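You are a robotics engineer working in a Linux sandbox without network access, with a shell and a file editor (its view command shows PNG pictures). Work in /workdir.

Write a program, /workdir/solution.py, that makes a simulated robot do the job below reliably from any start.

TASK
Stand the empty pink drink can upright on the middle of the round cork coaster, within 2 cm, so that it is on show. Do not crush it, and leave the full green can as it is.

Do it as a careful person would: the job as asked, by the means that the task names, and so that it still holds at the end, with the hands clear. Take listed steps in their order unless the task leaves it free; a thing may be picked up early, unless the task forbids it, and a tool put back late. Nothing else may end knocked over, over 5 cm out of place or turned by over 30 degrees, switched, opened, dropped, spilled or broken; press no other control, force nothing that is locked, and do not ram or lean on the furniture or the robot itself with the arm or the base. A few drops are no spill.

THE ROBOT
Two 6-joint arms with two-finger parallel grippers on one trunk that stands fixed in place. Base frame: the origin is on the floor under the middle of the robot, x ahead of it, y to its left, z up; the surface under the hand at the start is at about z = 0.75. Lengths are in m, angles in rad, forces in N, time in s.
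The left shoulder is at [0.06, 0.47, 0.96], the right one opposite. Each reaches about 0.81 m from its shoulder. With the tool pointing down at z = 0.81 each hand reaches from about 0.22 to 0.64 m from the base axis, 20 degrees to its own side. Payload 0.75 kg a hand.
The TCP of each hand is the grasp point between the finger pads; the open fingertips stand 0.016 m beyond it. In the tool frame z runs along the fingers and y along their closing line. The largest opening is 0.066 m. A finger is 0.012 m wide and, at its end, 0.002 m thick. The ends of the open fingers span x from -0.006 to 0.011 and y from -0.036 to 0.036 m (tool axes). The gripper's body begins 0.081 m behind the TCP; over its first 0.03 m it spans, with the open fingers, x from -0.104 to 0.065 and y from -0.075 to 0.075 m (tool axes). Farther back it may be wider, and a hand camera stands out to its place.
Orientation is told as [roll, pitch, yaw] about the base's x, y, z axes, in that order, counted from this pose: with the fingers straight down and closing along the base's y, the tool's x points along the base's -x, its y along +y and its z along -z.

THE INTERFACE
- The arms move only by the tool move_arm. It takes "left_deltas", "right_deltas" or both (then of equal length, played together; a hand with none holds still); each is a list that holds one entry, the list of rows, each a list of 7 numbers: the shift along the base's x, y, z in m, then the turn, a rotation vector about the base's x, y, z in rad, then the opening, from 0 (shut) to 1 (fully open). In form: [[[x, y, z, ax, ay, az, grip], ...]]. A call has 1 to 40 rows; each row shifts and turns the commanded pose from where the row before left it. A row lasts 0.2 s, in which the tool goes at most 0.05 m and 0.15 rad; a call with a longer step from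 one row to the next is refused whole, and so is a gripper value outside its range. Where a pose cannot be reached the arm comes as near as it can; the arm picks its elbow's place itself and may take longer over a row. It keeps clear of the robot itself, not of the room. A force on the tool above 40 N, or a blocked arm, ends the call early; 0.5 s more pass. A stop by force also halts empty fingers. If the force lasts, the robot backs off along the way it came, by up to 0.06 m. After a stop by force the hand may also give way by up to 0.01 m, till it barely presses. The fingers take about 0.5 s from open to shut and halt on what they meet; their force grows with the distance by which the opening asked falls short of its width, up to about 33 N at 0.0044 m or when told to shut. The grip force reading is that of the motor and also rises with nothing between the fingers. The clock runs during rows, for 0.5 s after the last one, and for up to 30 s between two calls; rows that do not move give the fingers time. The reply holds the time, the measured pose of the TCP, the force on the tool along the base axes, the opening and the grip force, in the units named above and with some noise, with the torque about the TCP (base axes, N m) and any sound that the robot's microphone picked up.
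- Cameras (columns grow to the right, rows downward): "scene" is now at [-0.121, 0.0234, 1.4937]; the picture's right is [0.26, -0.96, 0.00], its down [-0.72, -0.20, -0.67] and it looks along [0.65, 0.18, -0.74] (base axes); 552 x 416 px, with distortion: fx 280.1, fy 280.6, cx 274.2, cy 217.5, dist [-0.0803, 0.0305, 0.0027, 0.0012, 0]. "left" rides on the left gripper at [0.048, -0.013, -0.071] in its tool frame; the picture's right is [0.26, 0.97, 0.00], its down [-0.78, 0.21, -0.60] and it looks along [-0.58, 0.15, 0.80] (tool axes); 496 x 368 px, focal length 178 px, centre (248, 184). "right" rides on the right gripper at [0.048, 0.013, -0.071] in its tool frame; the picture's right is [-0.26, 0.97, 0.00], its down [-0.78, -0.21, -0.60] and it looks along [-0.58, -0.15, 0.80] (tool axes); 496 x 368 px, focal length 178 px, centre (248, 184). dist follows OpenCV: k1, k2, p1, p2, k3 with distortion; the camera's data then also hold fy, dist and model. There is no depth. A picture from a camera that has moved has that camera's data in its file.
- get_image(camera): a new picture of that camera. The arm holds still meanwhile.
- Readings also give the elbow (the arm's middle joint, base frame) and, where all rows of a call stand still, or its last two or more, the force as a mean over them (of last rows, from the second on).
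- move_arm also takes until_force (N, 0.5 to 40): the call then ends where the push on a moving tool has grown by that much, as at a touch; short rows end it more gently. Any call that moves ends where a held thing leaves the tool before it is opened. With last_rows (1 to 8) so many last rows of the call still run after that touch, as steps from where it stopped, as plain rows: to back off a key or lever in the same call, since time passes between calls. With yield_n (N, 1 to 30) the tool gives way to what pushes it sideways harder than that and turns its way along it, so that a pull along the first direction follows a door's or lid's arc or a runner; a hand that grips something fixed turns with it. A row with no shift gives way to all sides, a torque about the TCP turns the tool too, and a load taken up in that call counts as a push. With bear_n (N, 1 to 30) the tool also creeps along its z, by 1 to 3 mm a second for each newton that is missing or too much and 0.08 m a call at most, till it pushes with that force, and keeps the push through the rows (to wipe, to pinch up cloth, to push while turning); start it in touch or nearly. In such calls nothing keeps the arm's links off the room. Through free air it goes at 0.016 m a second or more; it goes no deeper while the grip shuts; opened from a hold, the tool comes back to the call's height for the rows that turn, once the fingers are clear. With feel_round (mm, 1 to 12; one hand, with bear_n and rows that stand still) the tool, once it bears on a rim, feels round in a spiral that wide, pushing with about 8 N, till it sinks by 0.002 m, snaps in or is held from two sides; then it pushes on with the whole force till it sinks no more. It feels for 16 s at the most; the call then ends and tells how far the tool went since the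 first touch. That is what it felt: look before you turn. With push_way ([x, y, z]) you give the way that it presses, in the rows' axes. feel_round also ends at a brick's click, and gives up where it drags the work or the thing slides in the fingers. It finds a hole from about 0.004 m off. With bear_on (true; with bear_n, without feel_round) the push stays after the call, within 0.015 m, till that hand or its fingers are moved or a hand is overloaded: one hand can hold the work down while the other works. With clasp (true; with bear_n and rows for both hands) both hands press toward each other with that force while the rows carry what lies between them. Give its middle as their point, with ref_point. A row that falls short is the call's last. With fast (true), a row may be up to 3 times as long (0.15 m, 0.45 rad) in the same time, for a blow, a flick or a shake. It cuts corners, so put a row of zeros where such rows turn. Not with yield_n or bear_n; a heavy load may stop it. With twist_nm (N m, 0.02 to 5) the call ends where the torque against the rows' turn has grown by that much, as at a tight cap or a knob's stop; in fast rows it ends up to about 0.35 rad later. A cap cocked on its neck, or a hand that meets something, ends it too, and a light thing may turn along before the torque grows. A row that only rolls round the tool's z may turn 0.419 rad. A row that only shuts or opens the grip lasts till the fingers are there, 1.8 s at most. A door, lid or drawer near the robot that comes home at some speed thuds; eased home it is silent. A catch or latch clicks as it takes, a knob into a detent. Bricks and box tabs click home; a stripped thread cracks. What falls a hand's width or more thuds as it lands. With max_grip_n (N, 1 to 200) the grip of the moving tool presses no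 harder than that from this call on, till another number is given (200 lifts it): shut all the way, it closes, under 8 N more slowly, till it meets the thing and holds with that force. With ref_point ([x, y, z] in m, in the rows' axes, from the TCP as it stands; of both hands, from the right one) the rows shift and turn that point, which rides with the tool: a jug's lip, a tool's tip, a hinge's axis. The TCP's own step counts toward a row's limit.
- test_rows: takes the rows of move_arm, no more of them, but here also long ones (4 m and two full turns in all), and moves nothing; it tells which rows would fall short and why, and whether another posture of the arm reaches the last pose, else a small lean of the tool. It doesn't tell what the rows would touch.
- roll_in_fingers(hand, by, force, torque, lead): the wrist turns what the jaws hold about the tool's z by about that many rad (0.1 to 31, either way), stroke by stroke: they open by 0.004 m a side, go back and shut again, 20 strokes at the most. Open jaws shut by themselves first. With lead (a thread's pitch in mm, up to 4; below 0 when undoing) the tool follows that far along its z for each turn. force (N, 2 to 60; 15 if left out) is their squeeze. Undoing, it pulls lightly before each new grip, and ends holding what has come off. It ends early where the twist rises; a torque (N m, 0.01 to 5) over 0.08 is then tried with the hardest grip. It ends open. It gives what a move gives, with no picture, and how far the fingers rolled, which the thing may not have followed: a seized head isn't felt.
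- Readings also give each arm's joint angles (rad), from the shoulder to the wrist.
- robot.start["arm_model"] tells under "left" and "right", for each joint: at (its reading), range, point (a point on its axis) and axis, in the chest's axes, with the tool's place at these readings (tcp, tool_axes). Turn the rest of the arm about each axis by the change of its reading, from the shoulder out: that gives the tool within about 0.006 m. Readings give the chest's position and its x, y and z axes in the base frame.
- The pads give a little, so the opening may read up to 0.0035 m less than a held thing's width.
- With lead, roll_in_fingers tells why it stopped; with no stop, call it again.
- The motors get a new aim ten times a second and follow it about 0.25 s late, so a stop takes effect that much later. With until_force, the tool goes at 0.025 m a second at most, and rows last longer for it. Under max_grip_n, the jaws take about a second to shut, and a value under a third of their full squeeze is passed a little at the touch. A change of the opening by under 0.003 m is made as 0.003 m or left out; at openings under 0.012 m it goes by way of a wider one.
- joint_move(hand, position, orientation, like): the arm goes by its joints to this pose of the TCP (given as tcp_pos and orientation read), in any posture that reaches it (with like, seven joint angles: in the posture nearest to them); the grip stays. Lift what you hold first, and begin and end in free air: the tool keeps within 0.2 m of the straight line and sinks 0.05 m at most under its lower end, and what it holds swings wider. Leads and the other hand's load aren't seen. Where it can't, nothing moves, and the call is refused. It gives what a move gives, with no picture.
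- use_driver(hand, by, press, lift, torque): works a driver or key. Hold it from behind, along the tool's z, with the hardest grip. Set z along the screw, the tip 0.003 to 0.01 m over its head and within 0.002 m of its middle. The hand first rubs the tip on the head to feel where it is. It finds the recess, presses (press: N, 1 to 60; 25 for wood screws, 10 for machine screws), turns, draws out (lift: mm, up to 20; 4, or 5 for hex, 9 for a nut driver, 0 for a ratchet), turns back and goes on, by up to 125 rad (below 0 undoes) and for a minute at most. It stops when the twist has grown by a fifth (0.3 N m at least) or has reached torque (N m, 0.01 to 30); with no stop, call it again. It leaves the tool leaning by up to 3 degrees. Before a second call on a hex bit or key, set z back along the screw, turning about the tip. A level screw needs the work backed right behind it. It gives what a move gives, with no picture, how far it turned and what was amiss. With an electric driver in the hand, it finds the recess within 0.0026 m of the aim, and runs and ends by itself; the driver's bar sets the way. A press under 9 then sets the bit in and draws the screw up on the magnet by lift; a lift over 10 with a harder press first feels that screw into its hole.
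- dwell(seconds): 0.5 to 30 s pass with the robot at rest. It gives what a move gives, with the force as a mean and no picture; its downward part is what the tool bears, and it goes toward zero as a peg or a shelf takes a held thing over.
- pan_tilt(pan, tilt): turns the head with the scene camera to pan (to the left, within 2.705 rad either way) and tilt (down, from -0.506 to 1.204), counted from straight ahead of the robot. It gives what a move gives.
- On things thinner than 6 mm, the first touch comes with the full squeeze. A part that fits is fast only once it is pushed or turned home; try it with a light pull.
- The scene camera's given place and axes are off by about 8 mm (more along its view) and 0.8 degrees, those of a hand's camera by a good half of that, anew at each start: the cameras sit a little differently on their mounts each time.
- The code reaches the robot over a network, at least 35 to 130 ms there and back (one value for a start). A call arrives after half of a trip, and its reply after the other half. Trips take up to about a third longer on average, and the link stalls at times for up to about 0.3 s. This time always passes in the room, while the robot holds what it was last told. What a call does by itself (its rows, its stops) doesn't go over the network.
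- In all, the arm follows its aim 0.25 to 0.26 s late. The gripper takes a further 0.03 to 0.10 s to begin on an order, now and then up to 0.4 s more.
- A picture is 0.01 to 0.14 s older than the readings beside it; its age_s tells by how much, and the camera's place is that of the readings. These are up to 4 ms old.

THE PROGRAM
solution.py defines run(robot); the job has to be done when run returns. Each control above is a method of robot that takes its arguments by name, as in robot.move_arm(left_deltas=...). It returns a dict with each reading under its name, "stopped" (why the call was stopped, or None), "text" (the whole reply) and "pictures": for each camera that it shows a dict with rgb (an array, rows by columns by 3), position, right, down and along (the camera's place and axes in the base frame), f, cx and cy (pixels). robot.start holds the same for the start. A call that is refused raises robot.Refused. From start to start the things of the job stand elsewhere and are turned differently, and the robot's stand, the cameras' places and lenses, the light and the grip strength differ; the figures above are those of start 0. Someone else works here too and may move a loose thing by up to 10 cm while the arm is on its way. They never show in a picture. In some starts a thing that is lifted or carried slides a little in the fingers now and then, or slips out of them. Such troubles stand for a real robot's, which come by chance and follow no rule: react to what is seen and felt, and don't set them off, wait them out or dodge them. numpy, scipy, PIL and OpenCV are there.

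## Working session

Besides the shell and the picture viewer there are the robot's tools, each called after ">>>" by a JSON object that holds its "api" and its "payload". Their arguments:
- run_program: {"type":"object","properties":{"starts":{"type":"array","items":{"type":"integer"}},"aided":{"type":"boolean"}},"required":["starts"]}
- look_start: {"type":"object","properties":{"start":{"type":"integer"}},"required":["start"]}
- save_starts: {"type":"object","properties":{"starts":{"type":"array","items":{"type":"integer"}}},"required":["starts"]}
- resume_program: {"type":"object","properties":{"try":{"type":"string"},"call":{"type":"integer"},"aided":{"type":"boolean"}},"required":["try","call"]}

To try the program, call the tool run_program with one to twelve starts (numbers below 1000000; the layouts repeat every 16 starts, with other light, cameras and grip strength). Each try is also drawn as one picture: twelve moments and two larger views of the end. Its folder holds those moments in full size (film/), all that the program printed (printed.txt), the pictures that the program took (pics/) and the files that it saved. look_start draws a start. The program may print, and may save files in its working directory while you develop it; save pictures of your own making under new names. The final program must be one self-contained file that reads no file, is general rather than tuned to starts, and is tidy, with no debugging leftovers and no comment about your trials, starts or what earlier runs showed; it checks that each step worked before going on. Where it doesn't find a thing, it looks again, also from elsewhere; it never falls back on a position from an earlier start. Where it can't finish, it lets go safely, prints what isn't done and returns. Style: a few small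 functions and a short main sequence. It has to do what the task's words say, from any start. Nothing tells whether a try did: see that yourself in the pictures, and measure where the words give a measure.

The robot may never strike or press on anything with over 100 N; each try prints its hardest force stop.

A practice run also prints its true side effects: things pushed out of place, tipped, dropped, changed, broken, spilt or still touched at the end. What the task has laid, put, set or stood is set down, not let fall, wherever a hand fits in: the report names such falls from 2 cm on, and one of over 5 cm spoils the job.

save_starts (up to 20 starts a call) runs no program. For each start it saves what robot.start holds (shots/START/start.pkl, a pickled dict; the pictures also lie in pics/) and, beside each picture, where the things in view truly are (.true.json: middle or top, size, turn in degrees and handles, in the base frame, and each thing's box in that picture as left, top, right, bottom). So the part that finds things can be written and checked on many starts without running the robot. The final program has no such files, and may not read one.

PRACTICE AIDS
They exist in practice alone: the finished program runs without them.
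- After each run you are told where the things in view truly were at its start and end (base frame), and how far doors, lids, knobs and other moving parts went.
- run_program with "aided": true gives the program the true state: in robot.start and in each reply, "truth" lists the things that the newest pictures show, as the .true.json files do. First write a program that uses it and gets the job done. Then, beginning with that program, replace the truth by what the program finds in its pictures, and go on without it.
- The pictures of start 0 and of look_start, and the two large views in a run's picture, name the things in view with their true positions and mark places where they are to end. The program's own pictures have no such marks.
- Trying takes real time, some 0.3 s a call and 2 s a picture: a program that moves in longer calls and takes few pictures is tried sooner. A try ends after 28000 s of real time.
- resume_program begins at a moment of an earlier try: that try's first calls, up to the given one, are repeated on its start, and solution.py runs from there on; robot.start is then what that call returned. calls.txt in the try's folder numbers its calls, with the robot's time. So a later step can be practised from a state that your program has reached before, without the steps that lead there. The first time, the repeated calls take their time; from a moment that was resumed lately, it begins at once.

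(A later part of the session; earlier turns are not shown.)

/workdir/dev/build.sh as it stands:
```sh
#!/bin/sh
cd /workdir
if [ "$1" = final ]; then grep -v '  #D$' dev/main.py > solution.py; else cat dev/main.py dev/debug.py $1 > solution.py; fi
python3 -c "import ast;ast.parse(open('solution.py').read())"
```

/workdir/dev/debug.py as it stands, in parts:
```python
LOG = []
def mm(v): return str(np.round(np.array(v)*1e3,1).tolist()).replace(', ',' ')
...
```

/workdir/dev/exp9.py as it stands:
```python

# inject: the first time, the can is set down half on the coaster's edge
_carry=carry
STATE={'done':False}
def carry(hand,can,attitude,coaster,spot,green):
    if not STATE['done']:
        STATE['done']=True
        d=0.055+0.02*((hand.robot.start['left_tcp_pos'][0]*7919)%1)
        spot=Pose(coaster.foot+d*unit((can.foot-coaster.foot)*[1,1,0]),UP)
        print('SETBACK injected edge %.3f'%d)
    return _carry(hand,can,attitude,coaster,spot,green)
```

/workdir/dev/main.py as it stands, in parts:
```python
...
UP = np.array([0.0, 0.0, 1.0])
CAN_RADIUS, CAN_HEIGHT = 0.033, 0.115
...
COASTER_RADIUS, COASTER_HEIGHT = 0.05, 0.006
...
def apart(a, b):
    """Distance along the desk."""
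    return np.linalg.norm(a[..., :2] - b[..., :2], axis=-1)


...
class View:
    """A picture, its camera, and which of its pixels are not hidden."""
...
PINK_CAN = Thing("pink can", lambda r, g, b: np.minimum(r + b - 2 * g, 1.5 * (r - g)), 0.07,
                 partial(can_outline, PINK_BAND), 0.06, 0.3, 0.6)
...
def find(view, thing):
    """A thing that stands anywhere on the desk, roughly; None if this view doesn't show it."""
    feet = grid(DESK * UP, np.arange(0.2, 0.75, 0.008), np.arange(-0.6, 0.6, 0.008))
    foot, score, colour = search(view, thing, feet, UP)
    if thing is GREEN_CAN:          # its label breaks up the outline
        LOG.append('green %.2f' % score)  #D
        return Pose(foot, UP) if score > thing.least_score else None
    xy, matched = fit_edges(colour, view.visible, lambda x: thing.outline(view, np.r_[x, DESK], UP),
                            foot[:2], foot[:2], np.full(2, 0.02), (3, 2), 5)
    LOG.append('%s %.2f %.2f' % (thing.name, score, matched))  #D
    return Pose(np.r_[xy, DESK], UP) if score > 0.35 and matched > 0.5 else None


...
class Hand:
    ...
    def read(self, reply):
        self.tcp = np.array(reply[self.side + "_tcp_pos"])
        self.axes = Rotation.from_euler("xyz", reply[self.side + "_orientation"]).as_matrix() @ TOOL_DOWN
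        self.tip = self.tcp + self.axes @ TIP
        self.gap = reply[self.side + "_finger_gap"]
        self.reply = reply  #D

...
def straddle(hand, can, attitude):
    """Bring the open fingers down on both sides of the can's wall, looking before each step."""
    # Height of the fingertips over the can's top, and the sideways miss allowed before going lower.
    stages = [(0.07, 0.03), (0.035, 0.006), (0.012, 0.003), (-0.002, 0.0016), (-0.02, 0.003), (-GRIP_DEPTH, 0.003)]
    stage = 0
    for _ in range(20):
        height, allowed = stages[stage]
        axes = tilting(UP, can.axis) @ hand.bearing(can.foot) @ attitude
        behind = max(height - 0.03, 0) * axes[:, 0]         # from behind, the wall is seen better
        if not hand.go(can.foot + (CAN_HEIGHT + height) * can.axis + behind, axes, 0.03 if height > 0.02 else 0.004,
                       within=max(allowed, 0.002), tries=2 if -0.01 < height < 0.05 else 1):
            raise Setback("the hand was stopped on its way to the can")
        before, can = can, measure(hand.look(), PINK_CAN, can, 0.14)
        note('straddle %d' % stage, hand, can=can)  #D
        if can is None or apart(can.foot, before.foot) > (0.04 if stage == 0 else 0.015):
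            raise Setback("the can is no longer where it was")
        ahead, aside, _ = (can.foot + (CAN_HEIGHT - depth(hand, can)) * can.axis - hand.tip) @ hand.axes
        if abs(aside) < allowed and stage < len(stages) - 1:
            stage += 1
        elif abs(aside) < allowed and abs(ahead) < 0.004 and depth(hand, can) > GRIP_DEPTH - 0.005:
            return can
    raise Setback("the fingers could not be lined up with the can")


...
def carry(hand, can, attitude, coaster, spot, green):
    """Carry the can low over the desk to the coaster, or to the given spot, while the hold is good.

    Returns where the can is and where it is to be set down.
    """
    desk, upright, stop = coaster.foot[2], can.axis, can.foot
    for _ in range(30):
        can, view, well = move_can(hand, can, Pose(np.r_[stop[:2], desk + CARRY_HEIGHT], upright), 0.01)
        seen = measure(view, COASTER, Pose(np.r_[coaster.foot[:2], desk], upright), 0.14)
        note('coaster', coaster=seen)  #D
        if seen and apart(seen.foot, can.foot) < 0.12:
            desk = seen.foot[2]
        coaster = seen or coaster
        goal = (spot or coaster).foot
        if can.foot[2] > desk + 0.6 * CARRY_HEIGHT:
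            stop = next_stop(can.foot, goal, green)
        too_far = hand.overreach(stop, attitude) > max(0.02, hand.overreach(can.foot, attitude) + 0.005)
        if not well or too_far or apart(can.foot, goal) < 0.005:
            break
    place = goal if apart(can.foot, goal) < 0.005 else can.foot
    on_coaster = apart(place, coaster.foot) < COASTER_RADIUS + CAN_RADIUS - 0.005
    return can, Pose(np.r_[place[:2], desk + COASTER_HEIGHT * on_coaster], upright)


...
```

>>> {"api": "run_program", "payload": {"starts": [140,142,145,151], "aided": true}}

```text
start 140: the program ran to its end; ended at 192 s after 152 calls; force stops 0; side effects: none; picture: runs/021_start140/film.png
truly, at the start (base frame, m): empty drink can middle [0.369, 0.076, 0.807], turned -82.0 degrees; coaster top [0.34, 0.202, 0.756], turned 128.0 degrees; drink can middle [0.415, -0.089, 0.807], turned -90.0 degrees; coaster middle [0.34, 0.202, 0.753], turned 128.0 degrees; pen middle [0.533, 0.05, 0.755], turned -88.0 degrees; earbud case lid middle [0.555, -0.1, 0.771], turned to -0.0 degrees (shut 0.0, open 105.0); earbud case middle [0.555, -0.1, 0.758], turned -98.0 degrees; long watch strap middle [0.577, 0.05, 0.752], turned to 0.8 degrees (shut -20.0, open 75.0); blue phone middle [0.572, 0.305, 0.754], turned 11.0 degrees; smart watch middle [0.575, 0.115, 0.755], turned 2.0 degrees; red usb stick middle [0.565, -0.176, 0.754], turned 45.0 degrees; desk lamp middle [0.496, 0.692, 0.955], turned 85.0 degrees; buckle watch strap middle [0.573, 0.168, 0.752], turned to 0.9 degrees (shut -20.0, open 75.0); blue pencil middle [0.579, 0.599, 0.819], turned -86.0 degrees; yellow pencil middle [0.592, 0.598, 0.828], turned -86.0 degrees; system key middle [0.658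, -0.021, 0.776], slid to -0.0 (shut 0.0, open 0.004)
truly, at the end (base frame, m): empty drink can middle [0.349, 0.139, 0.811], turned -93.0 degrees; coaster top [0.341, 0.203, 0.756], turned 129.0 degrees; socket block switch middle [0.328, -0.65, 0.791], turned to 7.0 degrees (shut -7.0, open 7.0); coaster middle [0.341, 0.203, 0.753], turned 129.0 degrees; desk lamp middle [0.496, 0.692, 0.955], turned 85.0 degrees; mouse dock plug middle [0.484, -0.65, 0.805], turned -90.0 degrees; paint brush middle [0.567, -0.315, 0.758], turned -99.0 degrees; drink can middle [0.415, -0.089, 0.807], turned -90.0 degrees; mouse dock lead middle [0.553, -0.557, 0.763]; blue phone middle [0.572, 0.305, 0.754], turned 11.0 degrees; yellow pencil middle [0.592, 0.598, 0.828], turned -86.0 degrees; pen pot middle [0.578, 0.585, 0.799], turned -90.0 degrees; red usb stick middle [0.565, -0.176, 0.754], turned 45.0 degrees; desk lamp switch middle [0.436, 0.74, 0.772], slid to -0.0 (shut 0.0, open 0.002)
truly, parts that move: earbud case lid turns from 0 (shut) to 105 (open) degrees: -0 at the start, -0 to -0 on the way, -0 at the end; long watch strap turns from -20 (shut) to 75 (open) degrees: 0.8 at the start, 0.8 to 0.8 on the way, 0.8 at the end; buckle watch strap turns from -20 (shut) to 75 (open) degrees: 0.9 at the start, 0.9 to 0.9 on the way, 0.9 at the end; system key slides from 0 (shut) to 4 (open) mm: -0 at the start, -0 to -0 on the way, -0 at the end; socket block switch turns from -7 (shut) to 7 (open) degrees: 7 at the start, 7 to 7 on the way, 7 at the end; second control key slides from 0 (shut) to 4 (open) mm: -0 at the start, -0 to -0 on the way, -0 at the end; control key slides from 0 (shut) to 4 (open) mm: -0 at the start, -0 to -0 on the way, -0 at the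 end; alt key slides from 0 (shut) to 4 (open) mm: -0 at the start, -0 to -0 on the way, -0 at the end
PLAN left cost 0.15 lean/turn [-0.15  0.  ] None
SETBACK the can is no longer where it was
PLAN left cost 0.15 lean/turn [-0.15  0.  ] None
SETBACK injected edge 0.058
PLAN left cost 0.15 lean/turn [-0.15  0.  ] None
SETBACK the can is no longer where it was
PLAN left cost 0.15 lean/turn [-0.15  0.  ] None
SETBACK the can is no longer where it was
PLAN left cost 0.15 lean/turn [-0.15  0.  ] None
SETBACK the can is no longer where it was
PLAN left cost 0.15 lean/turn [-0.15  0.  ] None
SETBACK the can is no longer where it was
PLAN left cost 0.15 lean/turn [-0.15  0.  ] None
SETBACK the can is no longer where it was
PLAN left cost 0.15 lean/turn [-0.15  0.  ] None
SETBACK the can is no longer where it was
Not done: the can is not on the middle of the coaster

start 142: the program ran to its end; ended at 133 s after 109 calls; force stops 0; side effects: none; picture: runs/021_start142/film.png
truly, at the start (base frame, m): empty drink can middle [0.382, 0.092, 0.807], turned -73.0 degrees; coaster top [0.398, 0.222, 0.756], turned 4.0 degrees; drink can middle [0.415, -0.17, 0.807], turned -90.0 degrees; desk lamp middle [0.496, 0.642, 0.955], turned 85.0 degrees; blue pencil middle [0.579, 0.549, 0.819], turned -86.0 degrees; yellow pencil middle [0.592, 0.548, 0.828], turned -86.0 degrees; pen pot middle [0.578, 0.535, 0.799], turned -90.0 degrees; coaster middle [0.398, 0.222, 0.753], turned 4.0 degrees; pen middle [0.533, 0.0, 0.755], turned -88.0 degrees; blue phone middle [0.572, 0.255, 0.754], turned 11.0 degrees; earbud case lid middle [0.555, -0.15, 0.771], turned to -0.0 degrees (shut 0.0, open 105.0); desk lamp plug middle [0.585, 0.726, 0.9], turned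 -11.0 degrees; desk lamp switch middle [0.436, 0.69, 0.772], slid to -0.0 (shut 0.0, open 0.002); long watch strap middle [0.577, 0.0, 0.752], turned to 0.8 degrees (shut -20.0, open 75.0); earbud case middle [0.555, -0.15, 0.758], turned -98.0 degrees; smart watch middle [0.575, 0.065, 0.755], turned 2.0 degrees
truly, at the end (base frame, m): empty drink can middle [0.398, 0.222, 0.813], turned -72.0 degrees; coaster middle [0.398, 0.223, 0.753], turned 4.0 degrees; drink can middle [0.415, -0.17, 0.807], turned -90.0 degrees; desk lamp middle [0.496, 0.642, 0.955], turned 85.0 degrees; socket block switch middle [0.328, -0.7, 0.791], turned to 7.0 degrees (shut -7.0, open 7.0); paint brush middle [0.567, -0.365, 0.758], turned -99.0 degrees; yellow pencil middle [0.592, 0.548, 0.828], turned -86.0 degrees; pen pot middle [0.578, 0.535, 0.799], turned -90.0 degrees; blue phone middle [0.572, 0.255, 0.754], turned 11.0 degrees; mouse dock plug middle [0.484, -0.7, 0.805], turned -90.0 degrees; red usb stick middle [0.565, -0.226, 0.754], turned 45.0 degrees; mouse dock lead middle [0.553, -0.607, 0.763]; earbud case lid middle [0.555, -0.15, 0.771], turned to -0.0 degrees (shut 0.0, open 105.0); second control key middle [0.648, -0.309, 0.776], slid to -0.0 (shut 0.0, open 0.004); earbud case middle [0.555, -0.15, 0.758], turned -98.0 degrees; menu key middle [0.649, -0.286, 0.776], slid to -0.0 (shut 0.0, open 0.004)
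truly, parts that move: earbud case lid turns from 0 (shut) to 105 (open) degrees: -0 at the start, -0 to -0 on the way, -0 at the end; desk lamp switch slides from 0 (shut) to 2 (open) mm: -0 at the start, -0 to -0 on the way, -0 at the end; long watch strap turns from -20 (shut) to 75 (open) degrees: 0.8 at the start, 0.8 to 0.8 on the way, 0.8 at the end; buckle watch strap turns from -20 (shut) to 75 (open) degrees: 0.9 at the start, 0.9 to 0.9 on the way, 0.9 at the end; second control key slides from 0 (shut) to 4 (open) mm: -0 at the start, -0 to -0 on the way, -0 at the end; socket block switch turns from -7 (shut) to 7 (open) degrees: 7 at the start, 7 to 7 on the way, 7 at the end; control key slides from 0 (shut) to 4 (open) mm: -0 at the start, -0 to -0 on the way, -0 at the end; system key slides from 0 (shut) to 4 (open) mm: -0 at the start, -0 to -0 on the way, -0 at the end
PLAN left cost 0.15 lean/turn [-0.15  0.  ] None
SETBACK injected edge 0.066
PLAN left cost 0.15 lean/turn [-0.15  0.  ] None
SETBACK the can is no longer where it was
PLAN left cost 0.15 lean/turn [-0.15  0.  ] None
The pink can stands on the middle of the coaster.

start 145: the program ran to its end; ended at 117 s after 103 calls; force stops 0; side effects: none; picture: runs/021_start145/film.png
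truly, at the start (base frame, m): empty drink can middle [0.5, 0.104, 0.807], turned -74.0 degrees; coaster top [0.438, 0.246, 0.756], turned -86.0 degrees; socket block switch middle [0.378, -0.7, 0.791], turned to 7.0 degrees (shut -7.0, open 7.0); mouse dock plug middle [0.534, -0.7, 0.805], turned -90.0 degrees; coaster middle [0.438, 0.246, 0.753], turned -86.0 degrees; desk lamp middle [0.546, 0.642, 0.955], turned 85.0 degrees; mouse dock lead middle [0.603, -0.607, 0.763]; blue pencil middle [0.629, 0.549, 0.819], turned -86.0 degrees; yellow pencil middle [0.642, 0.548, 0.828], turned -86.0 degrees; pen pot middle [0.628, 0.535, 0.799], turned -90.0 degrees; desk lamp switch middle [0.485, 0.69, 0.772], slid to -0.0 (shut 0.0, open 0.002); blue phone middle [0.622, 0.255, 0.754], turned 11.0 degrees; paint brush middle [0.617, -0.365, 0.758], turned -99.0 degrees; desk lamp plug middle [0.634, 0.726, 0.9], turned -11.0 degrees; desk lamp cord middle [0.6, 0.719, 0.768]; white computer mouse middle [0.749, -0.409, 0.802], turned -97.0 degrees
truly, at the end (base frame, m): empty drink can middle [0.438, 0.245, 0.813], turned -95.0 degrees; coaster top [0.436, 0.247, 0.756], turned -86.0 degrees; coaster middle [0.436, 0.247, 0.753], turned -86.0 degrees; desk lamp middle [0.546, 0.642, 0.955], turned 85.0 degrees; drink can middle [0.465, -0.145, 0.807], turned -90.0 degrees; socket block switch middle [0.378, -0.7, 0.791], turned to 7.0 degrees (shut -7.0, open 7.0); paint brush middle [0.617, -0.365, 0.758], turned -99.0 degrees; blue pencil middle [0.629, 0.549, 0.819], turned -86.0 degrees; yellow pencil middle [0.642, 0.548, 0.828], turned -86.0 degrees; pen pot middle [0.628, 0.535, 0.799], turned -90.0 degrees; mouse dock plug middle [0.534, -0.7, 0.805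], turned -90.0 degrees; mouse dock lead middle [0.603, -0.607, 0.763]; blue phone middle [0.622, 0.255, 0.754], turned 11.0 degrees; red usb stick middle [0.615, -0.226, 0.754], turned 45.0 degrees
truly, parts that move: socket block switch turns from -7 (shut) to 7 (open) degrees: 7 at the start, 7 to 7 on the way, 7 at the end; desk lamp switch slides from 0 (shut) to 2 (open) mm: -0 at the start, -0 to -0 on the way, -0 at the end; long watch strap turns from -20 (shut) to 75 (open) degrees: 0.8 at the start, 0.8 to 0.8 on the way, 0.8 at the end; earbud case lid turns from 0 (shut) to 105 (open) degrees: -0 at the start, -0 to -0 on the way, -0 at the end; shift key slides from 0 (shut) to 4 (open) mm: -0 at the start, -0 to -0 on the way, -0 at the end; phone charging disc turns from 0 (shut) to 73 (open) degrees: -0 at the start, -0 to -0 on the way, -0 at the end; space bar slides from 0 (shut) to 4 (open) mm: -0 at the start, -0 to -0 on the way, -0 at the end; buckle watch strap turns from -20 (shut) to 75 (open) degrees: 0.9 at the start, 0.9 to 0.9 on the way, 0.9 at the end
PLAN left cost 0.15 lean/turn [-0.15  0.  ] None
SETBACK the can is no longer where it was
PLAN left cost 0.35 lean/turn [-0.35  0.  ] None
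SETBACK injected edge 0.058
PLAN left cost 0.15 lean/turn [-0.15  0.  ] None
The pink can stands on the middle of the coaster.

start 151: the program ran to its end; ended at 146 s after 129 calls; force stops 0; side effects: none; picture: runs/021_start151/film.png
truly, at the start (base frame, m): empty drink can middle [0.382, -0.254, 0.807], turned -22.0 degrees; coaster top [0.445, -0.095, 0.756], turned 178.0 degrees; drink can middle [0.415, -0.352, 0.807], turned -90.0 degrees; coaster middle [0.445, -0.095, 0.753], turned 178.0 degrees; paint brush middle [0.567, -0.365, 0.758], turned -99.0 degrees; red usb stick middle [0.565, -0.226, 0.754], turned 45.0 degrees; pen middle [0.533, 0.0, 0.755], turned -88.0 degrees; second control key middle [0.648, -0.309, 0.776], slid to -0.0 (shut 0.0, open 0.004); earbud case lid middle [0.555, -0.15, 0.771], turned to -0.0 degrees (shut 0.0, open 105.0); menu key middle [0.649, -0.286, 0.776], slid to -0.0 (shut 0.0, open 0.004); function key middle [0.65, -0.262, 0.776], slid to -0.0 (shut 0.0, open 0.004); earbud case middle [0.555, -0.15, 0.758], turned -98.0 degrees; second shift key middle [0.667, -0.296, 0.776], slid to -0.0 (shut 0.0, open 0.004); second alt key middle [0.651, -0.238, 0.776], slid to -0.0 (shut 0.0, open 0.004); slash key middle [0.669, -0.26, 0.776], slid to -0.0 (shut 0.0, open 0.004); enter key middle [0.686, -0.301, 0.777], slid to -0.0 (shut 0.0, open 0.004)
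truly, at the end (base frame, m): empty drink can middle [0.444, -0.092, 0.813], turned 12.0 degrees; coaster top [0.444, -0.091, 0.756], turned -180.0 degrees; drink can middle [0.415, -0.352, 0.807], turned -90.0 degrees; desk lamp middle [0.496, 0.642, 0.955], turned 85.0 degrees; blue pencil middle [0.579, 0.549, 0.819], turned -86.0 degrees; paint brush middle [0.567, -0.365, 0.758], turned -99.0 degrees; yellow pencil middle [0.592, 0.548, 0.828], turned -86.0 degrees; socket block switch middle [0.328, -0.7, 0.791], turned to 7.0 degrees (shut -7.0, open 7.0); pen pot middle [0.578, 0.535, 0.799], turned -90.0 degrees; blue phone middle [0.572, 0.255, 0.754], turned 11.0 degrees; red usb stick middle [0.565, -0.226, 0.754], turned 45.0 degrees; mouse dock plug middle [0.484, -0.7, 0.805], turned -90.0 degrees; mouse dock lead middle [0.553, -0.607, 0.763]; coaster middle [0.444, -0.091, 0.753], turned -180.0 degrees; earbud case lid middle [0.555, -0.15, 0.771], turned to -0.0 degrees (shut 0.0, open 105.0); second control key middle [0.648, -0.309, 0.776], slid to -0.0 (shut 0.0, open 0.004)
truly, parts that move: second control key slides from 0 (shut) to 4 (open) mm: -0 at the start, -0 to -0 on the way, -0 at the end; earbud case lid turns from 0 (shut) to 105 (open) degrees: -0 at the start, -0 to -0 on the way, -0 at the end; menu key slides from 0 (shut) to 4 (open) mm: -0 at the start, -0 to -0 on the way, -0 at the end; function key slides from 0 (shut) to 4 (open) mm: -0 at the start, -0 to -0 on the way, -0 at the end; second shift key slides from 0 (shut) to 4 (open) mm: -0 at the start, -0 to -0 on the way, -0 at the end; second alt key slides from 0 (shut) to 4 (open) mm: -0 at the start, -0 to -0 on the way, -0 at the end; slash key slides from 0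 (shut) to 4 (open) mm: -0 at the start, -0 to -0 on the way, -0 at the end; enter key slides from 0 (shut) to 4 (open) mm: -0 at the start, -0 to -0 on the way, -0 at the end
PLAN right cost 0.19 lean/turn [-0.15  0.  ] None
SETBACK injected edge 0.072
PLAN right cost 0.15 lean/turn [-0.15  0.  ] None
PLAN right cost 0.15 lean/turn [-0.15  0.  ] None
The pink can stands on the middle of the coaster.
```

```bash
cd /workdir && grep -A40 injected runs/021_start140/log.txt | grep -v -E '^(coaster|risen|opened)' | cut -c1-190 | head -24; echo;  grep -A70 injected runs/021_start151/log.txt | grep -v -E '^(coaster|risen|opened)' | cut -c1-190 | sed -n 5,30p
```

```text
SETBACK injected edge 0.058
held can=[364.6 3.9 773.4]/[1.4 4.4] off(x 0.1 y 0.2 d 42.6) aim=[362.3 9.3 770.3] gap 63.7/4.6 F[6 -9 -5] t45 TRUE[366 6 830] 3 | pink can 0.83 0.95
held can=[361.7 32.5 774.0]/[2.3 1.9] off(x 0.1 y -0.0 d 42.7) aim=[360.4 33.6 770.3] gap 63.7/3.9 F[12 -16 -4] t48 TRUE[364 33 831] 1 | pink can 0.83 0.93
held can=[354.5 64.7 769.5]/[3.1 1.4] off(x 0.1 y 0.2 d 42.9) aim=[357.2 62.1 770.3] gap 63.7/4.4 F[14 -18 -3] t50 TRUE[358 65 826] 1 | pink can 0.83 0.93
held can=[351.3 94.4 771.7]/[2.3 1.7] off(x 0.2 y 0.1 d 43.1) aim=[350.8 94.4 770.3] gap 63.7/4.4 F[12 -14 -5] t51 TRUE[354 95 828] 0 | pink can 0.83 0.93
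held can=[348.2 123.6 770.6]/[2.6 1.9] off(x 0.3 y 0.1 d 43.3) aim=[347.3 124.2 767.5] gap 63.7/4.8 F[13 -15 -5] t53 TRUE[351 124 827] 0 | pink can 0.84 0.93
held can=[344.4 142.8 768.6]/[2.6 2.4] off(x 0.0 y 0.1 d 42.7) aim=[344.6 144.5 767.4] gap 63.7/4.2 F[12 -14 -4] t55 TRUE[347 144 825] 0 | pink can 0.84 0.89
held can=[345.1 145.0 765.6]/[2.2 2.2] off(x 0.0 y 0.1 d 42.6) aim=[344.6 144.5 759.3] gap 63.7/4.3 F[-9 9 1] t58 TRUE[348 146 822] 0 | pink can 0.84 0.91
held can=[345.9 144.0 756.3]/[2.7 0.8] off(x -0.1 y 0.1 d 46.0) aim=[344.6 144.5 752.3] gap 63.7/4.6 F[-10 9 5] t61 TRUE[349 143 813] 1 | pink can 0.84 0.93
NIP 1 0.0637
survey can=None coaster=[354.4 184.7 750.0] green=[432.0 -112.0 750.0] | pink can 0.61 0.38;coaster 0.83 0.75;green 0.65
survey can=None coaster=[354.4 184.7 750.0] green=[432.0 -112.0 750.0] | pink can 0.67 0.31
survey can=None coaster=[354.4 184.7 750.0] green=[432.0 -112.0 750.0] | pink can 0.62 0.38
survey can=[335.3 103.8 750.0] coaster=[354.4 184.7 750.0] green=[432.0 -112.0 750.0] | cal 1.00 [-2.1 -2.2 -0.8];pink can 0.72 0.56
PLAN left cost 0.15 lean/turn [-0.15  0.  ] None
straddle 0 can=[338.7 145.2 744.0]/[0.2 -6.3] off(x -30.5 y 15.5 d -70.4) gap 66.1/0.1 F[-9 12 -1] t83 TRUE[349 139 811] 13 | cal 1.00 [-2.2 -2.2 -0.8];pink can 0.58 0.70
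SETBACK the can is no longer where it was
survey can=None coaster=[354.3 184.5 750.0] green=[432.0 -112.0 750.0] | pink can 0.60 0.38;coaster 0.83 0.73;green 0.63
survey can=None coaster=[354.3 184.5 750.0] green=[432.0 -112.0 750.0] | pink can 0.66 0.36
survey can=None coaster=[354.3 184.5 750.0] green=[432.0 -112.0 750.0] | pink can 0.61 0.38
survey can=[334.2 104.2 750.0] coaster=[354.3 184.5 750.0] green=[432.0 -112.0 750.0] | cal 1.00 [-2.1 -2.2 -0.8];pink can 0.75 0.55
PLAN left cost 0.15 lean/turn [-0.15  0.  ] None
straddle 0 can=[338.7 145.5 745.2]/[-0.2 -6.3] off(x -33.7 y 14.4 d -69.3) gap 66.1/0.1 F[-8 12 -2] t100 TRUE[349 139 811] 13 | cal 1.00 [-2.2 -2.3 -0.8];pink can 0.59 0.69
SETBACK the can is no longer where it was

held can=[414.2 -176.4 765.8]/[1.9 1.6] off(x -1.8 y -0.1 d 42.8) aim=[414.3 -176.7 766.0] gap 63.5/5.3 F[-14 -12 -1] t32 TRUE[414 -168 826] 0 | pink can 0.81 0.96
held can=[416.8 -169.7 766.0]/[1.7 1.5] off(x -1.8 y -0.2 d 42.5) aim=[416.4 -170.0 766.0] gap 63.5/5.4 F[-14 -13 -1] t34 TRUE[416 -162 826] 0 | pink can 0.81 0.96
held can=[415.7 -170.0 757.8]/[2.2 2.1] off(x -1.8 y -0.1 d 42.6) aim=[416.4 -170.0 758.0] gap 63.5/5.4 F[-14 -12 0] t35 TRUE[416 -161 818] 0 | pink can 0.81 0.96
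held can=[419.9 -166.3 751.6]/[1.0 0.2] off(x -1.8 y -0.2 d 42.9) aim=[416.4 -170.0 751.0] gap 63.5/5.4 F[7 6 8] t38 TRUE[418 -159 813] 2 | pink can 0.81 0.95
NIP 1 0.0635
survey can=[405.4 -159.1 750.0] coaster=[424.7 -92.9 750.0] green=[400.0 -352.0 750.0] | pink can 0.74 0.52;coaster 1.00 0.93;green 0.58
PLAN right cost 0.15 lean/turn [-0.15  0.  ] None
straddle 0 can=[419.3 -165.4 747.5]/[-2.4 -5.5] off(x -38.0 y -20.0 d -69.6) gap 66.1/0.1 F[-12 -10 -3] t56 TRUE[419 -163 810] 9 | cal 1.00 [-4.7 1.1 2.5];pink can 0.59 0.91
straddle 1 can=[420.5 -164.7 751.4]/[-2.4 -5.9] off(x -4.7 y -2.3 d -30.2) gap 66.1/0.0 F[-10 -7 1] t57 TRUE[419 -163 810] 9 | cal 1.00 [-4.7 1.0 2.5];pink can 0.65 0.91
straddle 2 can=[421.0 -164.6 750.5]/[-2.3 -5.7] off(x 1.3 y -1.0 d -14.2) gap 66.1/0.0 F[-6 -3 4] t59 TRUE[419 -163 810] 9 | cal 1.00 [-4.6 1.0 2.5];pink can 0.67 0.91
straddle 3 can=[421.6 -164.1 749.7]/[-2.3 -5.8] off(x -0.2 y 0.2 d 1.7) gap 66.1/0.1 F[-1 -2 4] t62 TRUE[419 -163 810] 9 | cal 1.00 [-4.7 1.0 2.5];pink can 0.68 0.92
straddle 4 can=[422.5 -163.4 750.0]/[-1.4 -6.2] off(x -2.6 y -0.0 d 19.5) gap 66.1/0.0 F[3 3 7] t65 TRUE[420 -163 811] 8 | cal 1.00 [-4.6 1.1 2.4];pink can 0.68 0.89
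straddle 5 can=[423.5 -161.7 749.3]/[-1.7 -6.1] off(x -4.6 y 0.2 d 45.3) gap 66.1/0.1 F[-5 -4 3] t67 TRUE[420 -163 811] 8 | cal 1.00 [-4.6 1.0 2.4];pink can 0.92 0.96
straddle 5 can=[423.6 -161.7 749.5]/[-2.1 -6.0] off(x -2.6 y -0.1 d 45.2) gap 66.1/0.1 F[-10 -7 4] t68 TRUE[420 -162 811] 9 | cal 1.00 [-4.6 1.0 2.5];pink can 0.83 1.00
shut can=[424.5 -160.9 748.4]/[-2.0 -6.2] off(x -2.6 y -0.3 d 44.2) gap 65.0/4.5 F[-6 -3 4] t71 TRUE[420 -162 811] 9 | pink can 0.86 0.98
held can=[426.4 -161.4 768.4]/[-2.3 -6.0] off(x -2.6 y -0.3 d 44.1) aim=[424.5 -160.9 767.4] gap 65.0/4.6 F[1 0 -9] t73 TRUE[422 -162 831] 9 | pink can 0.84 0.98
held can=None aim=[433.6 -132.3 734.7] gap 65.0/6.3 F[-1 -3 10] t77 TRUE[430 -132 815] 9 | pink can 0.73 0.54
held can=[433.4 -133.0 754.4]/[0.0 -4.9] off(x -6.0 y -0.6 d 76.1) aim=[435.1 -130.6 726.7] gap 64.6/3.8 F[-6 -4 3] t80 TRUE[430 -133 815] 7 | pink can 0.78 0.68
held can=[440.2 -130.7 754.3]/[-0.5 1.3] off(x -2.6 y -0.4 d 95.0) aim=[435.1 -130.6 719.7] gap 65.4/7.3 F[1 0 32] t86 TRUE[436 -125 812] 2 | pink can 0.84 0.96
NIP 1 0.0654
survey can=[419.8 -117.5 756.0] coaster=[426.3 -86.8 750.0] green=[400.0 -352.0 750.0] | pink can 0.76 0.81;coaster 1.00 1.00;green 0.59
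PLAN right cost 0.15 lean/turn [-0.15  0.  ] None
straddle 0 can=[434.4 -130.5 747.4]/[1.5 2.0] off(x -55.0 y -16.3 d -69.2) gap 66.1/0.0 F[-13 -12 -1] t105 TRUE[437 -121 813] 0 | cal 1.00 [-4.7 0.9 2.5];pink can 0.70 0.89
straddle 1 can=[434.6 -131.3 754.0]/[1.7 2.0] off(x -3.2 y -3.0 d -27.4) gap 66.1/0.0 F[-16 -14 -3] t107 TRUE[437 -121 813] 0 | cal 1.00 [-4.7 1.0 2.5];pink can 0.71 0.88
straddle 2 can=[435.3 -131.2 754.1]/[1.6 2.0] off(x -1.6 y -0.3 d -14.0) gap 66.1/0.0 F[-10 -8 1] t109 TRUE[437 -121 813] 0 | cal 1.00 [-4.7 1.0 2.6];pink can 0.68 0.91
straddle 3 can=[435.9 -130.7 754.4]/[1.7 1.9] off(x -1.3 y 0.9 d 6.0) gap 66.1/0.1 F[8 5 5] t112 TRUE[437 -121 813] 0 | cal 1.00 [-4.7 1.1 2.6];pink can 0.71 0.89
```

```bash
cd /workdir && cat > dev/stats.py <<'EOF'
import glob,re,sys,numpy as np
V=r'\[(\S+) (\S+) ([^\]]+)\]'
def v(m,i=1): return np.array([float(m[k]) for k in range(i,i+3)])
off=[];dz=[];ax=[]
for f in sorted(glob.glob('runs/*/log.txt')):
    n=int(f[5:8])
    if n not in eval(sys.argv[1]): continue
    sv=None;z=None;first=True;o=[]
    for l in open(f):
        m=re.match('survey can='+V,l)
        if m: sv=v(m);first=True
        m=re.match('straddle 0 can='+V,l)
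        if m and first: o0=v(m)-sv;first=False
        m=re.match('shut can='+V+r'/\[(\S+) ([^\]]+)\]',l)
        if m: z=v(m);off.append(o0);ax.append(np.hypot(float(m[4]),float(m[5])));zs=sv[2]-750
        m=re.match('held can='+V,l)
        if m: h=v(m)
        m=re.match('coaster coaster='+V,l)
        if m and np.linalg.norm((v(m)-h)[:2])<120: dz.append(v(m)[2]-z[2]+zs)
off=np.array(off);np.set_printoptions(precision=1,suppress=True)
print(len(off),'offset sd',np.sqrt((off**2).mean(0)),'max xy',np.sort(np.hypot(*off[:,:2].T))[-5:],'z',off[:,2].min(),off[:,2].max())
print('coaster dz pct',np.percentile(dz,[0,2,10,50,90,98,100]),'axis',np.percentile(ax,[0,50,90,100]))
EOF
python3 dev/stats.py '(15,18,19,20)'
cat > dev/tfind.py <<'EOF'
import json,sys,glob,re
from PIL import Image
exec(open('dev/main.py').read()+open('dev/debug.py').read())
def pic(f):
    p=json.load(open(f[:-4]+'.json'));p['rgb']=np.array(Image.open(f).convert('RGB'));return p
for d,ks in(('019_start132',(2,3,4)),('020_start135',(2,3,4)),('021_start140',(3,4,5)),('021_start151',(2,)),('021_start142',(2,)),('021_start145',(3,))):
    sc=sorted(glob.glob('runs/'+d+'/pics/*_scene.png'))
    r=[find(View(pic(sc[k])),PINK_CAN) for k in ks];print(d,LOG,[x and mm(x.foot) for x in r]);LOG.clear()
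EOF
python3 dev/tfind.py
```

```text
44 offset sd [14.2 10.4  4.4] max xy [25.  27.  28.8 29.  29.5] z -5.7000000000000455 9.899999999999977
coaster dz pct [-10.6  -7.   -4.3  -0.9   2.8   5.   10.3] axis [0.1 2.5 4.8 6.2]
019_start132 ['pink can 0.57 0.33', 'pink can 0.58 0.33', 'pink can 0.60 0.30'] [None, None, None]
020_start135 ['pink can 0.39 0.20', 'pink can 0.40 0.20', 'pink can 0.38 0.33'] [None, None, None]
021_start140 ['pink can 0.61 0.38', 'pink can 0.67 0.31', 'pink can 0.62 0.38'] [None, None, None]
021_start151 ['pink can 0.74 0.52'] ['[405.4 -159.1 750.0]']
021_start142 ['pink can 0.62 0.53'] ['[388.7 141.8 750.0]']
021_start145 ['pink can 0.62 0.53'] ['[487.2 197.5 750.0]']
```

```bash
cd /workdir && python3 - <<'EOF'
s=open('dev/main.py').read()
def rep(a,b):
    global s
    assert s.count(a)==1,a
    s=s.replace(a,b)
rep('''if score > 0.35 and matched > 0.5 else None''','''if score > (0.35 if matched > 0.5 else 0.55) else None''')
rep('''(0.04 if stage == 0 else 0.015)''','''(0.05 if stage == 0 else 0.015)''')
rep('''    desk, upright, stop = coaster.foot[2], can.axis, can.foot
''','''    on_rim = COASTER_RADIUS - 0.01 < apart(can.foot, coaster.foot) < COASTER_RADIUS + CAN_RADIUS + 0.01
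    upright = UP if on_rim else can.axis        # a can that stands flat shows the vertical better than the readings
    desk = first_desk = coaster.foot[2]
    stop = can.foot
''')
rep('''            desk = seen.foot[2]
''','''            desk = np.clip(seen.foot[2], first_desk - 0.006, first_desk + 0.006)
''')
open('dev/main.py','w').write(s)
EOF
dev/build.sh dev/exp9.py
```

```text
(no output)
```

>>> {"api": "run_program", "payload": {"starts": [140,151,152,154], "aided": true}}

```text
start 140: the program ran to its end; ended at 108 s after 102 calls; force stops 0; side effects: none; picture: runs/022_start140/film.png
truly, at the start (base frame, m): empty drink can middle [0.369, 0.076, 0.807], turned -82.0 degrees; coaster top [0.34, 0.202, 0.756], turned 128.0 degrees; drink can middle [0.415, -0.089, 0.807], turned -90.0 degrees; coaster middle [0.34, 0.202, 0.753], turned 128.0 degrees; pen middle [0.533, 0.05, 0.755], turned -88.0 degrees; earbud case lid middle [0.555, -0.1, 0.771], turned to -0.0 degrees (shut 0.0, open 105.0); earbud case middle [0.555, -0.1, 0.758], turned -98.0 degrees; long watch strap middle [0.577, 0.05, 0.752], turned to 0.8 degrees (shut -20.0, open 75.0); blue phone middle [0.572, 0.305, 0.754], turned 11.0 degrees; smart watch middle [0.575, 0.115, 0.755], turned 2.0 degrees; red usb stick middle [0.565, -0.176, 0.754], turned 45.0 degrees; desk lamp middle [0.496, 0.692, 0.955], turned 85.0 degrees; buckle watch strap middle [0.573, 0.168, 0.752], turned to 0.9 degrees (shut -20.0, open 75.0); blue pencil middle [0.579, 0.599, 0.819], turned -86.0 degrees; yellow pencil middle [0.592, 0.598, 0.828], turned -86.0 degrees; system key middle [0.658, -0.021, 0.776], slid to -0.0 (shut 0.0, open 0.004)
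truly, at the end (base frame, m): empty drink can middle [0.334, 0.2, 0.813], turned -69.0 degrees; coaster middle [0.339, 0.202, 0.753], turned 129.0 degrees; socket block switch middle [0.328, -0.65, 0.791], turned to 7.0 degrees (shut -7.0, open 7.0); desk lamp middle [0.496, 0.692, 0.955], turned 85.0 degrees; mouse dock plug middle [0.484, -0.65, 0.805], turned -90.0 degrees; paint brush middle [0.567, -0.315, 0.758], turned -99.0 degrees; blue phone middle [0.572, 0.305, 0.754], turned 11.0 degrees; drink can middle [0.415, -0.089, 0.807], turned -90.0 degrees; mouse dock lead middle [0.553, -0.557, 0.763]; pen pot middle [0.578, 0.585, 0.799], turned -90.0 degrees; red usb stick middle [0.565, -0.176, 0.754], turned 45.0 degrees; buckle watch strap middle [0.573, 0.168, 0.752], turned to 0.9 degrees (shut -20.0, open 75.0)
truly, parts that move: earbud case lid turns from 0 (shut) to 105 (open) degrees: -0 at the start, -0 to -0 on the way, -0 at the end; long watch strap turns from -20 (shut) to 75 (open) degrees: 0.8 at the start, 0.8 to 0.8 on the way, 0.8 at the end; buckle watch strap turns from -20 (shut) to 75 (open) degrees: 0.9 at the start, 0.9 to 0.9 on the way, 0.9 at the end; system key slides from 0 (shut) to 4 (open) mm: -0 at the start, -0 to -0 on the way, -0 at the end; socket block switch turns from -7 (shut) to 7 (open) degrees: 7 at the start, 7 to 7 on the way, 7 at the end; second control key slides from 0 (shut) to 4 (open) mm: -0 at the start, -0 to -0 on the way, -0 at the end; control key slides from 0 (shut) to 4 (open) mm: -0 at the start, -0 to -0 on the way, -0 at the end; alt key slides from 0 (shut) to 4 (open) mm: -0 at the start, -0 to -0 on the way, -0 at the end
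PLAN left cost 0.15 lean/turn [-0.15  0.  ] None
SETBACK injected edge 0.058
PLAN left cost 0.15 lean/turn [-0.15  0.  ] None
The pink can stands on the middle of the coaster.

start 151: the program ran to its end; ended at 96 s after 89 calls; force stops 0; side effects: none; picture: runs/022_start151/film.png
truly, at the start (base frame, m): empty drink can middle [0.382, -0.254, 0.807], turned -22.0 degrees; coaster top [0.445, -0.095, 0.756], turned 178.0 degrees; drink can middle [0.415, -0.352, 0.807], turned -90.0 degrees; coaster middle [0.445, -0.095, 0.753], turned 178.0 degrees; paint brush middle [0.567, -0.365, 0.758], turned -99.0 degrees; red usb stick middle [0.565, -0.226, 0.754], turned 45.0 degrees; pen middle [0.533, 0.0, 0.755], turned -88.0 degrees; second control key middle [0.648, -0.309, 0.776], slid to -0.0 (shut 0.0, open 0.004); earbud case lid middle [0.555, -0.15, 0.771], turned to -0.0 degrees (shut 0.0, open 105.0); menu key middle [0.649, -0.286, 0.776], slid to -0.0 (shut 0.0, open 0.004); function key middle [0.65, -0.262, 0.776], slid to -0.0 (shut 0.0, open 0.004); earbud case middle [0.555, -0.15, 0.758], turned -98.0 degrees; second shift key middle [0.667, -0.296, 0.776], slid to -0.0 (shut 0.0, open 0.004); second alt key middle [0.651, -0.238, 0.776], slid to -0.0 (shut 0.0, open 0.004); slash key middle [0.669, -0.26, 0.776], slid to -0.0 (shut 0.0, open 0.004); enter key middle [0.686, -0.301, 0.777], slid to -0.0 (shut 0.0, open 0.004)
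truly, at the end (base frame, m): empty drink can middle [0.444, -0.096, 0.813], turned -2.0 degrees; coaster top [0.444, -0.095, 0.756], turned 178.0 degrees; drink can middle [0.415, -0.352, 0.807], turned -90.0 degrees; desk lamp middle [0.496, 0.642, 0.955], turned 85.0 degrees; blue pencil middle [0.579, 0.549, 0.819], turned -86.0 degrees; paint brush middle [0.567, -0.365, 0.758], turned -99.0 degrees; yellow pencil middle [0.592, 0.548, 0.828], turned -86.0 degrees; socket block switch middle [0.328, -0.7, 0.791], turned to 7.0 degrees (shut -7.0, open 7.0); pen pot middle [0.578, 0.535, 0.799], turned -90.0 degrees; blue phone middle [0.572, 0.255, 0.754], turned 11.0 degrees; red usb stick middle [0.565, -0.226, 0.754], turned 45.0 degrees; mouse dock plug middle [0.484, -0.7, 0.805], turned -90.0 degrees; mouse dock lead middle [0.553, -0.607, 0.763]; coaster middle [0.444, -0.095, 0.753], turned 178.0 degrees; earbud case lid middle [0.555, -0.15, 0.771], turned to -0.0 degrees (shut 0.0, open 105.0); second control key middle [0.648, -0.309, 0.776], slid to -0.0 (shut 0.0, open 0.004)
truly, parts that move: second control key slides from 0 (shut) to 4 (open) mm: -0 at the start, -0 to -0 on the way, -0 at the end; earbud case lid turns from 0 (shut) to 105 (open) degrees: -0 at the start, -0 to -0 on the way, -0 at the end; menu key slides from 0 (shut) to 4 (open) mm: -0 at the start, -0 to -0 on the way, -0 at the end; function key slides from 0 (shut) to 4 (open) mm: -0 at the start, -0 to -0 on the way, -0 at the end; second shift key slides from 0 (shut) to 4 (open) mm: -0 at the start, -0 to -0 on the way, -0 at the end; second alt key slides from 0 (shut) to 4 (open) mm: -0 at the start, -0 to -0 on the way, -0 at the end; slash key slides from 0 (shut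) to 4 (open) mm: -0 at the start, -0 to -0 on the way, -0 at the end; enter key slides from 0 (shut) to 4 (open) mm: -0 at the start, -0 to -0 on the way, -0 at the end
PLAN right cost 0.16 lean/turn [-0.15  0.  ] None
SETBACK injected edge 0.072
PLAN right cost 0.15 lean/turn [-0.15  0.  ] None
The pink can stands on the middle of the coaster.

start 152: the program ran to its end; ended at 167 s after 163 calls; force stops 0; side effects: can is still touched; picture: runs/022_start152/film.png
truly, at the start (base frame, m): empty drink can middle [0.36, 0.046, 0.807], turned -170.0 degrees; coaster top [0.472, 0.247, 0.756], turned -19.0 degrees; drink can middle [0.465, -0.155, 0.807], turned -90.0 degrees; coaster middle [0.472, 0.247, 0.753], turned -19.0 degrees; blue phone middle [0.622, 0.305, 0.754], turned 11.0 degrees; pen middle [0.583, 0.05, 0.755], turned -88.0 degrees; earbud case lid middle [0.605, -0.1, 0.771], turned to -0.0 degrees (shut 0.0, open 105.0); desk lamp middle [0.546, 0.692, 0.955], turned 85.0 degrees; earbud case middle [0.605, -0.1, 0.758], turned -98.0 degrees; yellow pencil middle [0.642, 0.598, 0.828], turned -86.0 degrees; pen pot middle [0.628, 0.585, 0.799], turned -90.0 degrees; buckle watch strap middle [0.623, 0.168, 0.752], turned to 0.9 degrees (shut -20.0, open 75.0); long watch strap middle [0.627, 0.05, 0.752], turned to 0.8 degrees (shut -20.0, open 75.0); red usb stick middle [0.615, -0.176, 0.754], turned 45.0 degrees; smart watch middle [0.625, 0.115, 0.755], turned 2.0 degrees; desk lamp switch middle [0.486, 0.74, 0.772], slid to -0.0 (shut 0.0, open 0.002)
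truly, at the end (base frame, m): empty drink can middle [0.286, 0.402, 0.99], turned -139.0 degrees; coaster top [0.473, 0.249, 0.756], turned -20.0 degrees; socket block switch middle [0.378, -0.65, 0.791], turned to 7.0 degrees (shut -7.0, open 7.0); coaster middle [0.473, 0.249, 0.753], turned -20.0 degrees; drink can middle [0.465, -0.155, 0.807], turned -90.0 degrees; desk lamp middle [0.546, 0.692, 0.955], turned 85.0 degrees; mouse dock plug middle [0.534, -0.65, 0.805], turned -90.0 degrees; paint brush middle [0.617, -0.315, 0.758], turned -99.0 degrees; mouse dock lead middle [0.603, -0.557, 0.763]; blue phone middle [0.622, 0.305, 0.754], turned 11.0 degrees; blue pencil middle [0.629, 0.599, 0.819], turned -86.0 degrees; yellow pencil middle [0.642, 0.598, 0.828], turned -86.0 degrees; pen pot middle [0.628, 0.585, 0.799], turned -90.0 degrees
truly, parts that move: earbud case lid turns from 0 (shut) to 105 (open) degrees: -0 at the start, -0 to -0 on the way, -0 at the end; buckle watch strap turns from -20 (shut) to 75 (open) degrees: 0.9 at the start, 0.9 to 0.9 on the way, 0.9 at the end; long watch strap turns from -20 (shut) to 75 (open) degrees: 0.8 at the start, 0.8 to 0.8 on the way, 0.8 at the end; desk lamp switch slides from 0 (shut) to 2 (open) mm: -0 at the start, -0 to -0 on the way, -0 at the end; socket block switch turns from -7 (shut) to 7 (open) degrees: 7 at the start, 7 to 7 on the way, 7 at the end; control key slides from 0 (shut) to 4 (open) mm: -0 at the start, -0 to -0 on the way, -0 at the end; system key slides from 0 (shut) to 4 (open) mm: -0 at the start, -0 to -0 on the way, -0 at the end; alt key slides from 0 (shut) to 4 (open) mm: -0 at the start, -0 to -0 on the way, -0 at the end
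PLAN left cost 0.15 lean/turn [-0.15  0.  ] None
SETBACK injected edge 0.074
PLAN left cost 0.15 lean/turn [-0.15  0.  ] None
SETBACK no standing pink can was found
SETBACK no standing pink can was found
PLAN left cost 0.15 lean/turn [-0.15  0.  ] None
SETBACK the can is no longer where it was
SETBACK no standing pink can was found
SETBACK no standing pink can was found
SETBACK no standing pink can was found
SETBACK no standing pink can was found
Not done: no standing pink can was found

start 154: the program ran to its end; ended at 126 s after 124 calls; force stops 0; side effects: can tipped; picture: runs/022_start154/film.png
truly, at the start (base frame, m): empty drink can middle [0.556, -0.103, 0.807], turned 77.0 degrees; coaster top [0.43, 0.061, 0.756], turned 35.0 degrees; coaster middle [0.43, 0.061, 0.753], turned 35.0 degrees; drink can middle [0.467, -0.25, 0.807], turned -90.0 degrees; pen middle [0.633, 0.05, 0.755], turned -88.0 degrees; smart watch middle [0.675, 0.115, 0.755], turned 2.0 degrees; buckle watch strap middle [0.673, 0.168, 0.752], turned to 0.9 degrees (shut -20.0, open 75.0); long watch strap middle [0.677, 0.05, 0.752], turned to 0.8 degrees (shut -20.0, open 75.0); red usb stick middle [0.665, -0.176, 0.754], turned 45.0 degrees
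truly, at the end (base frame, m): empty drink can middle [0.507, -0.033, 0.782], turned 42.0 degrees; coaster top [0.429, 0.061, 0.756], turned 35.0 degrees; drink can middle [0.467, -0.25, 0.807], turned -90.0 degrees; socket block switch middle [0.428, -0.65, 0.791], turned to 7.0 degrees (shut -7.0, open 7.0); desk lamp middle [0.596, 0.692, 0.955], turned 85.0 degrees; mouse dock plug middle [0.584, -0.65, 0.805], turned -90.0 degrees; coaster middle [0.429, 0.061, 0.753], turned 35.0 degrees
truly, parts that move: buckle watch strap turns from -20 (shut) to 75 (open) degrees: 0.9 at the start, 0.9 to 0.9 on the way, 0.9 at the end; long watch strap turns from -20 (shut) to 75 (open) degrees: 0.8 at the start, 0.8 to 0.8 on the way, 0.8 at the end; socket block switch turns from -7 (shut) to 7 (open) degrees: 7 at the start, 7 to 7 on the way, 7 at the end; space bar slides from 0 (shut) to 4 (open) mm: -0 at the start, -0 to -0 on the way, -0 at the end; second alt key slides from 0 (shut) to 4 (open) mm: -0 at the start, -0 to -0 on the way, -0 at the end; function key slides from 0 (shut) to 4 (open) mm: -0 at the start, -0 to -0 on the way, -0 at the end; menu key slides from 0 (shut) to 4 (open) mm: -0 at the start, -0 to -0 on the way, -0 at the end; alt key slides from 0 (shut) to 4 (open) mm: -0 at the start, -0 to -0 on the way, -0 at the end
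PLAN right cost 0.45 lean/turn [-0.45  0.  ] None
SETBACK injected edge 0.059
SETBACK no standing pink can was found
SETBACK no standing pink can was found
SETBACK no standing pink can was found
SETBACK no standing pink can was found
SETBACK no standing pink can was found
SETBACK no standing pink can was found
SETBACK no standing pink can was found
SETBACK no standing pink can was found
Not done: no standing pink can was found
```

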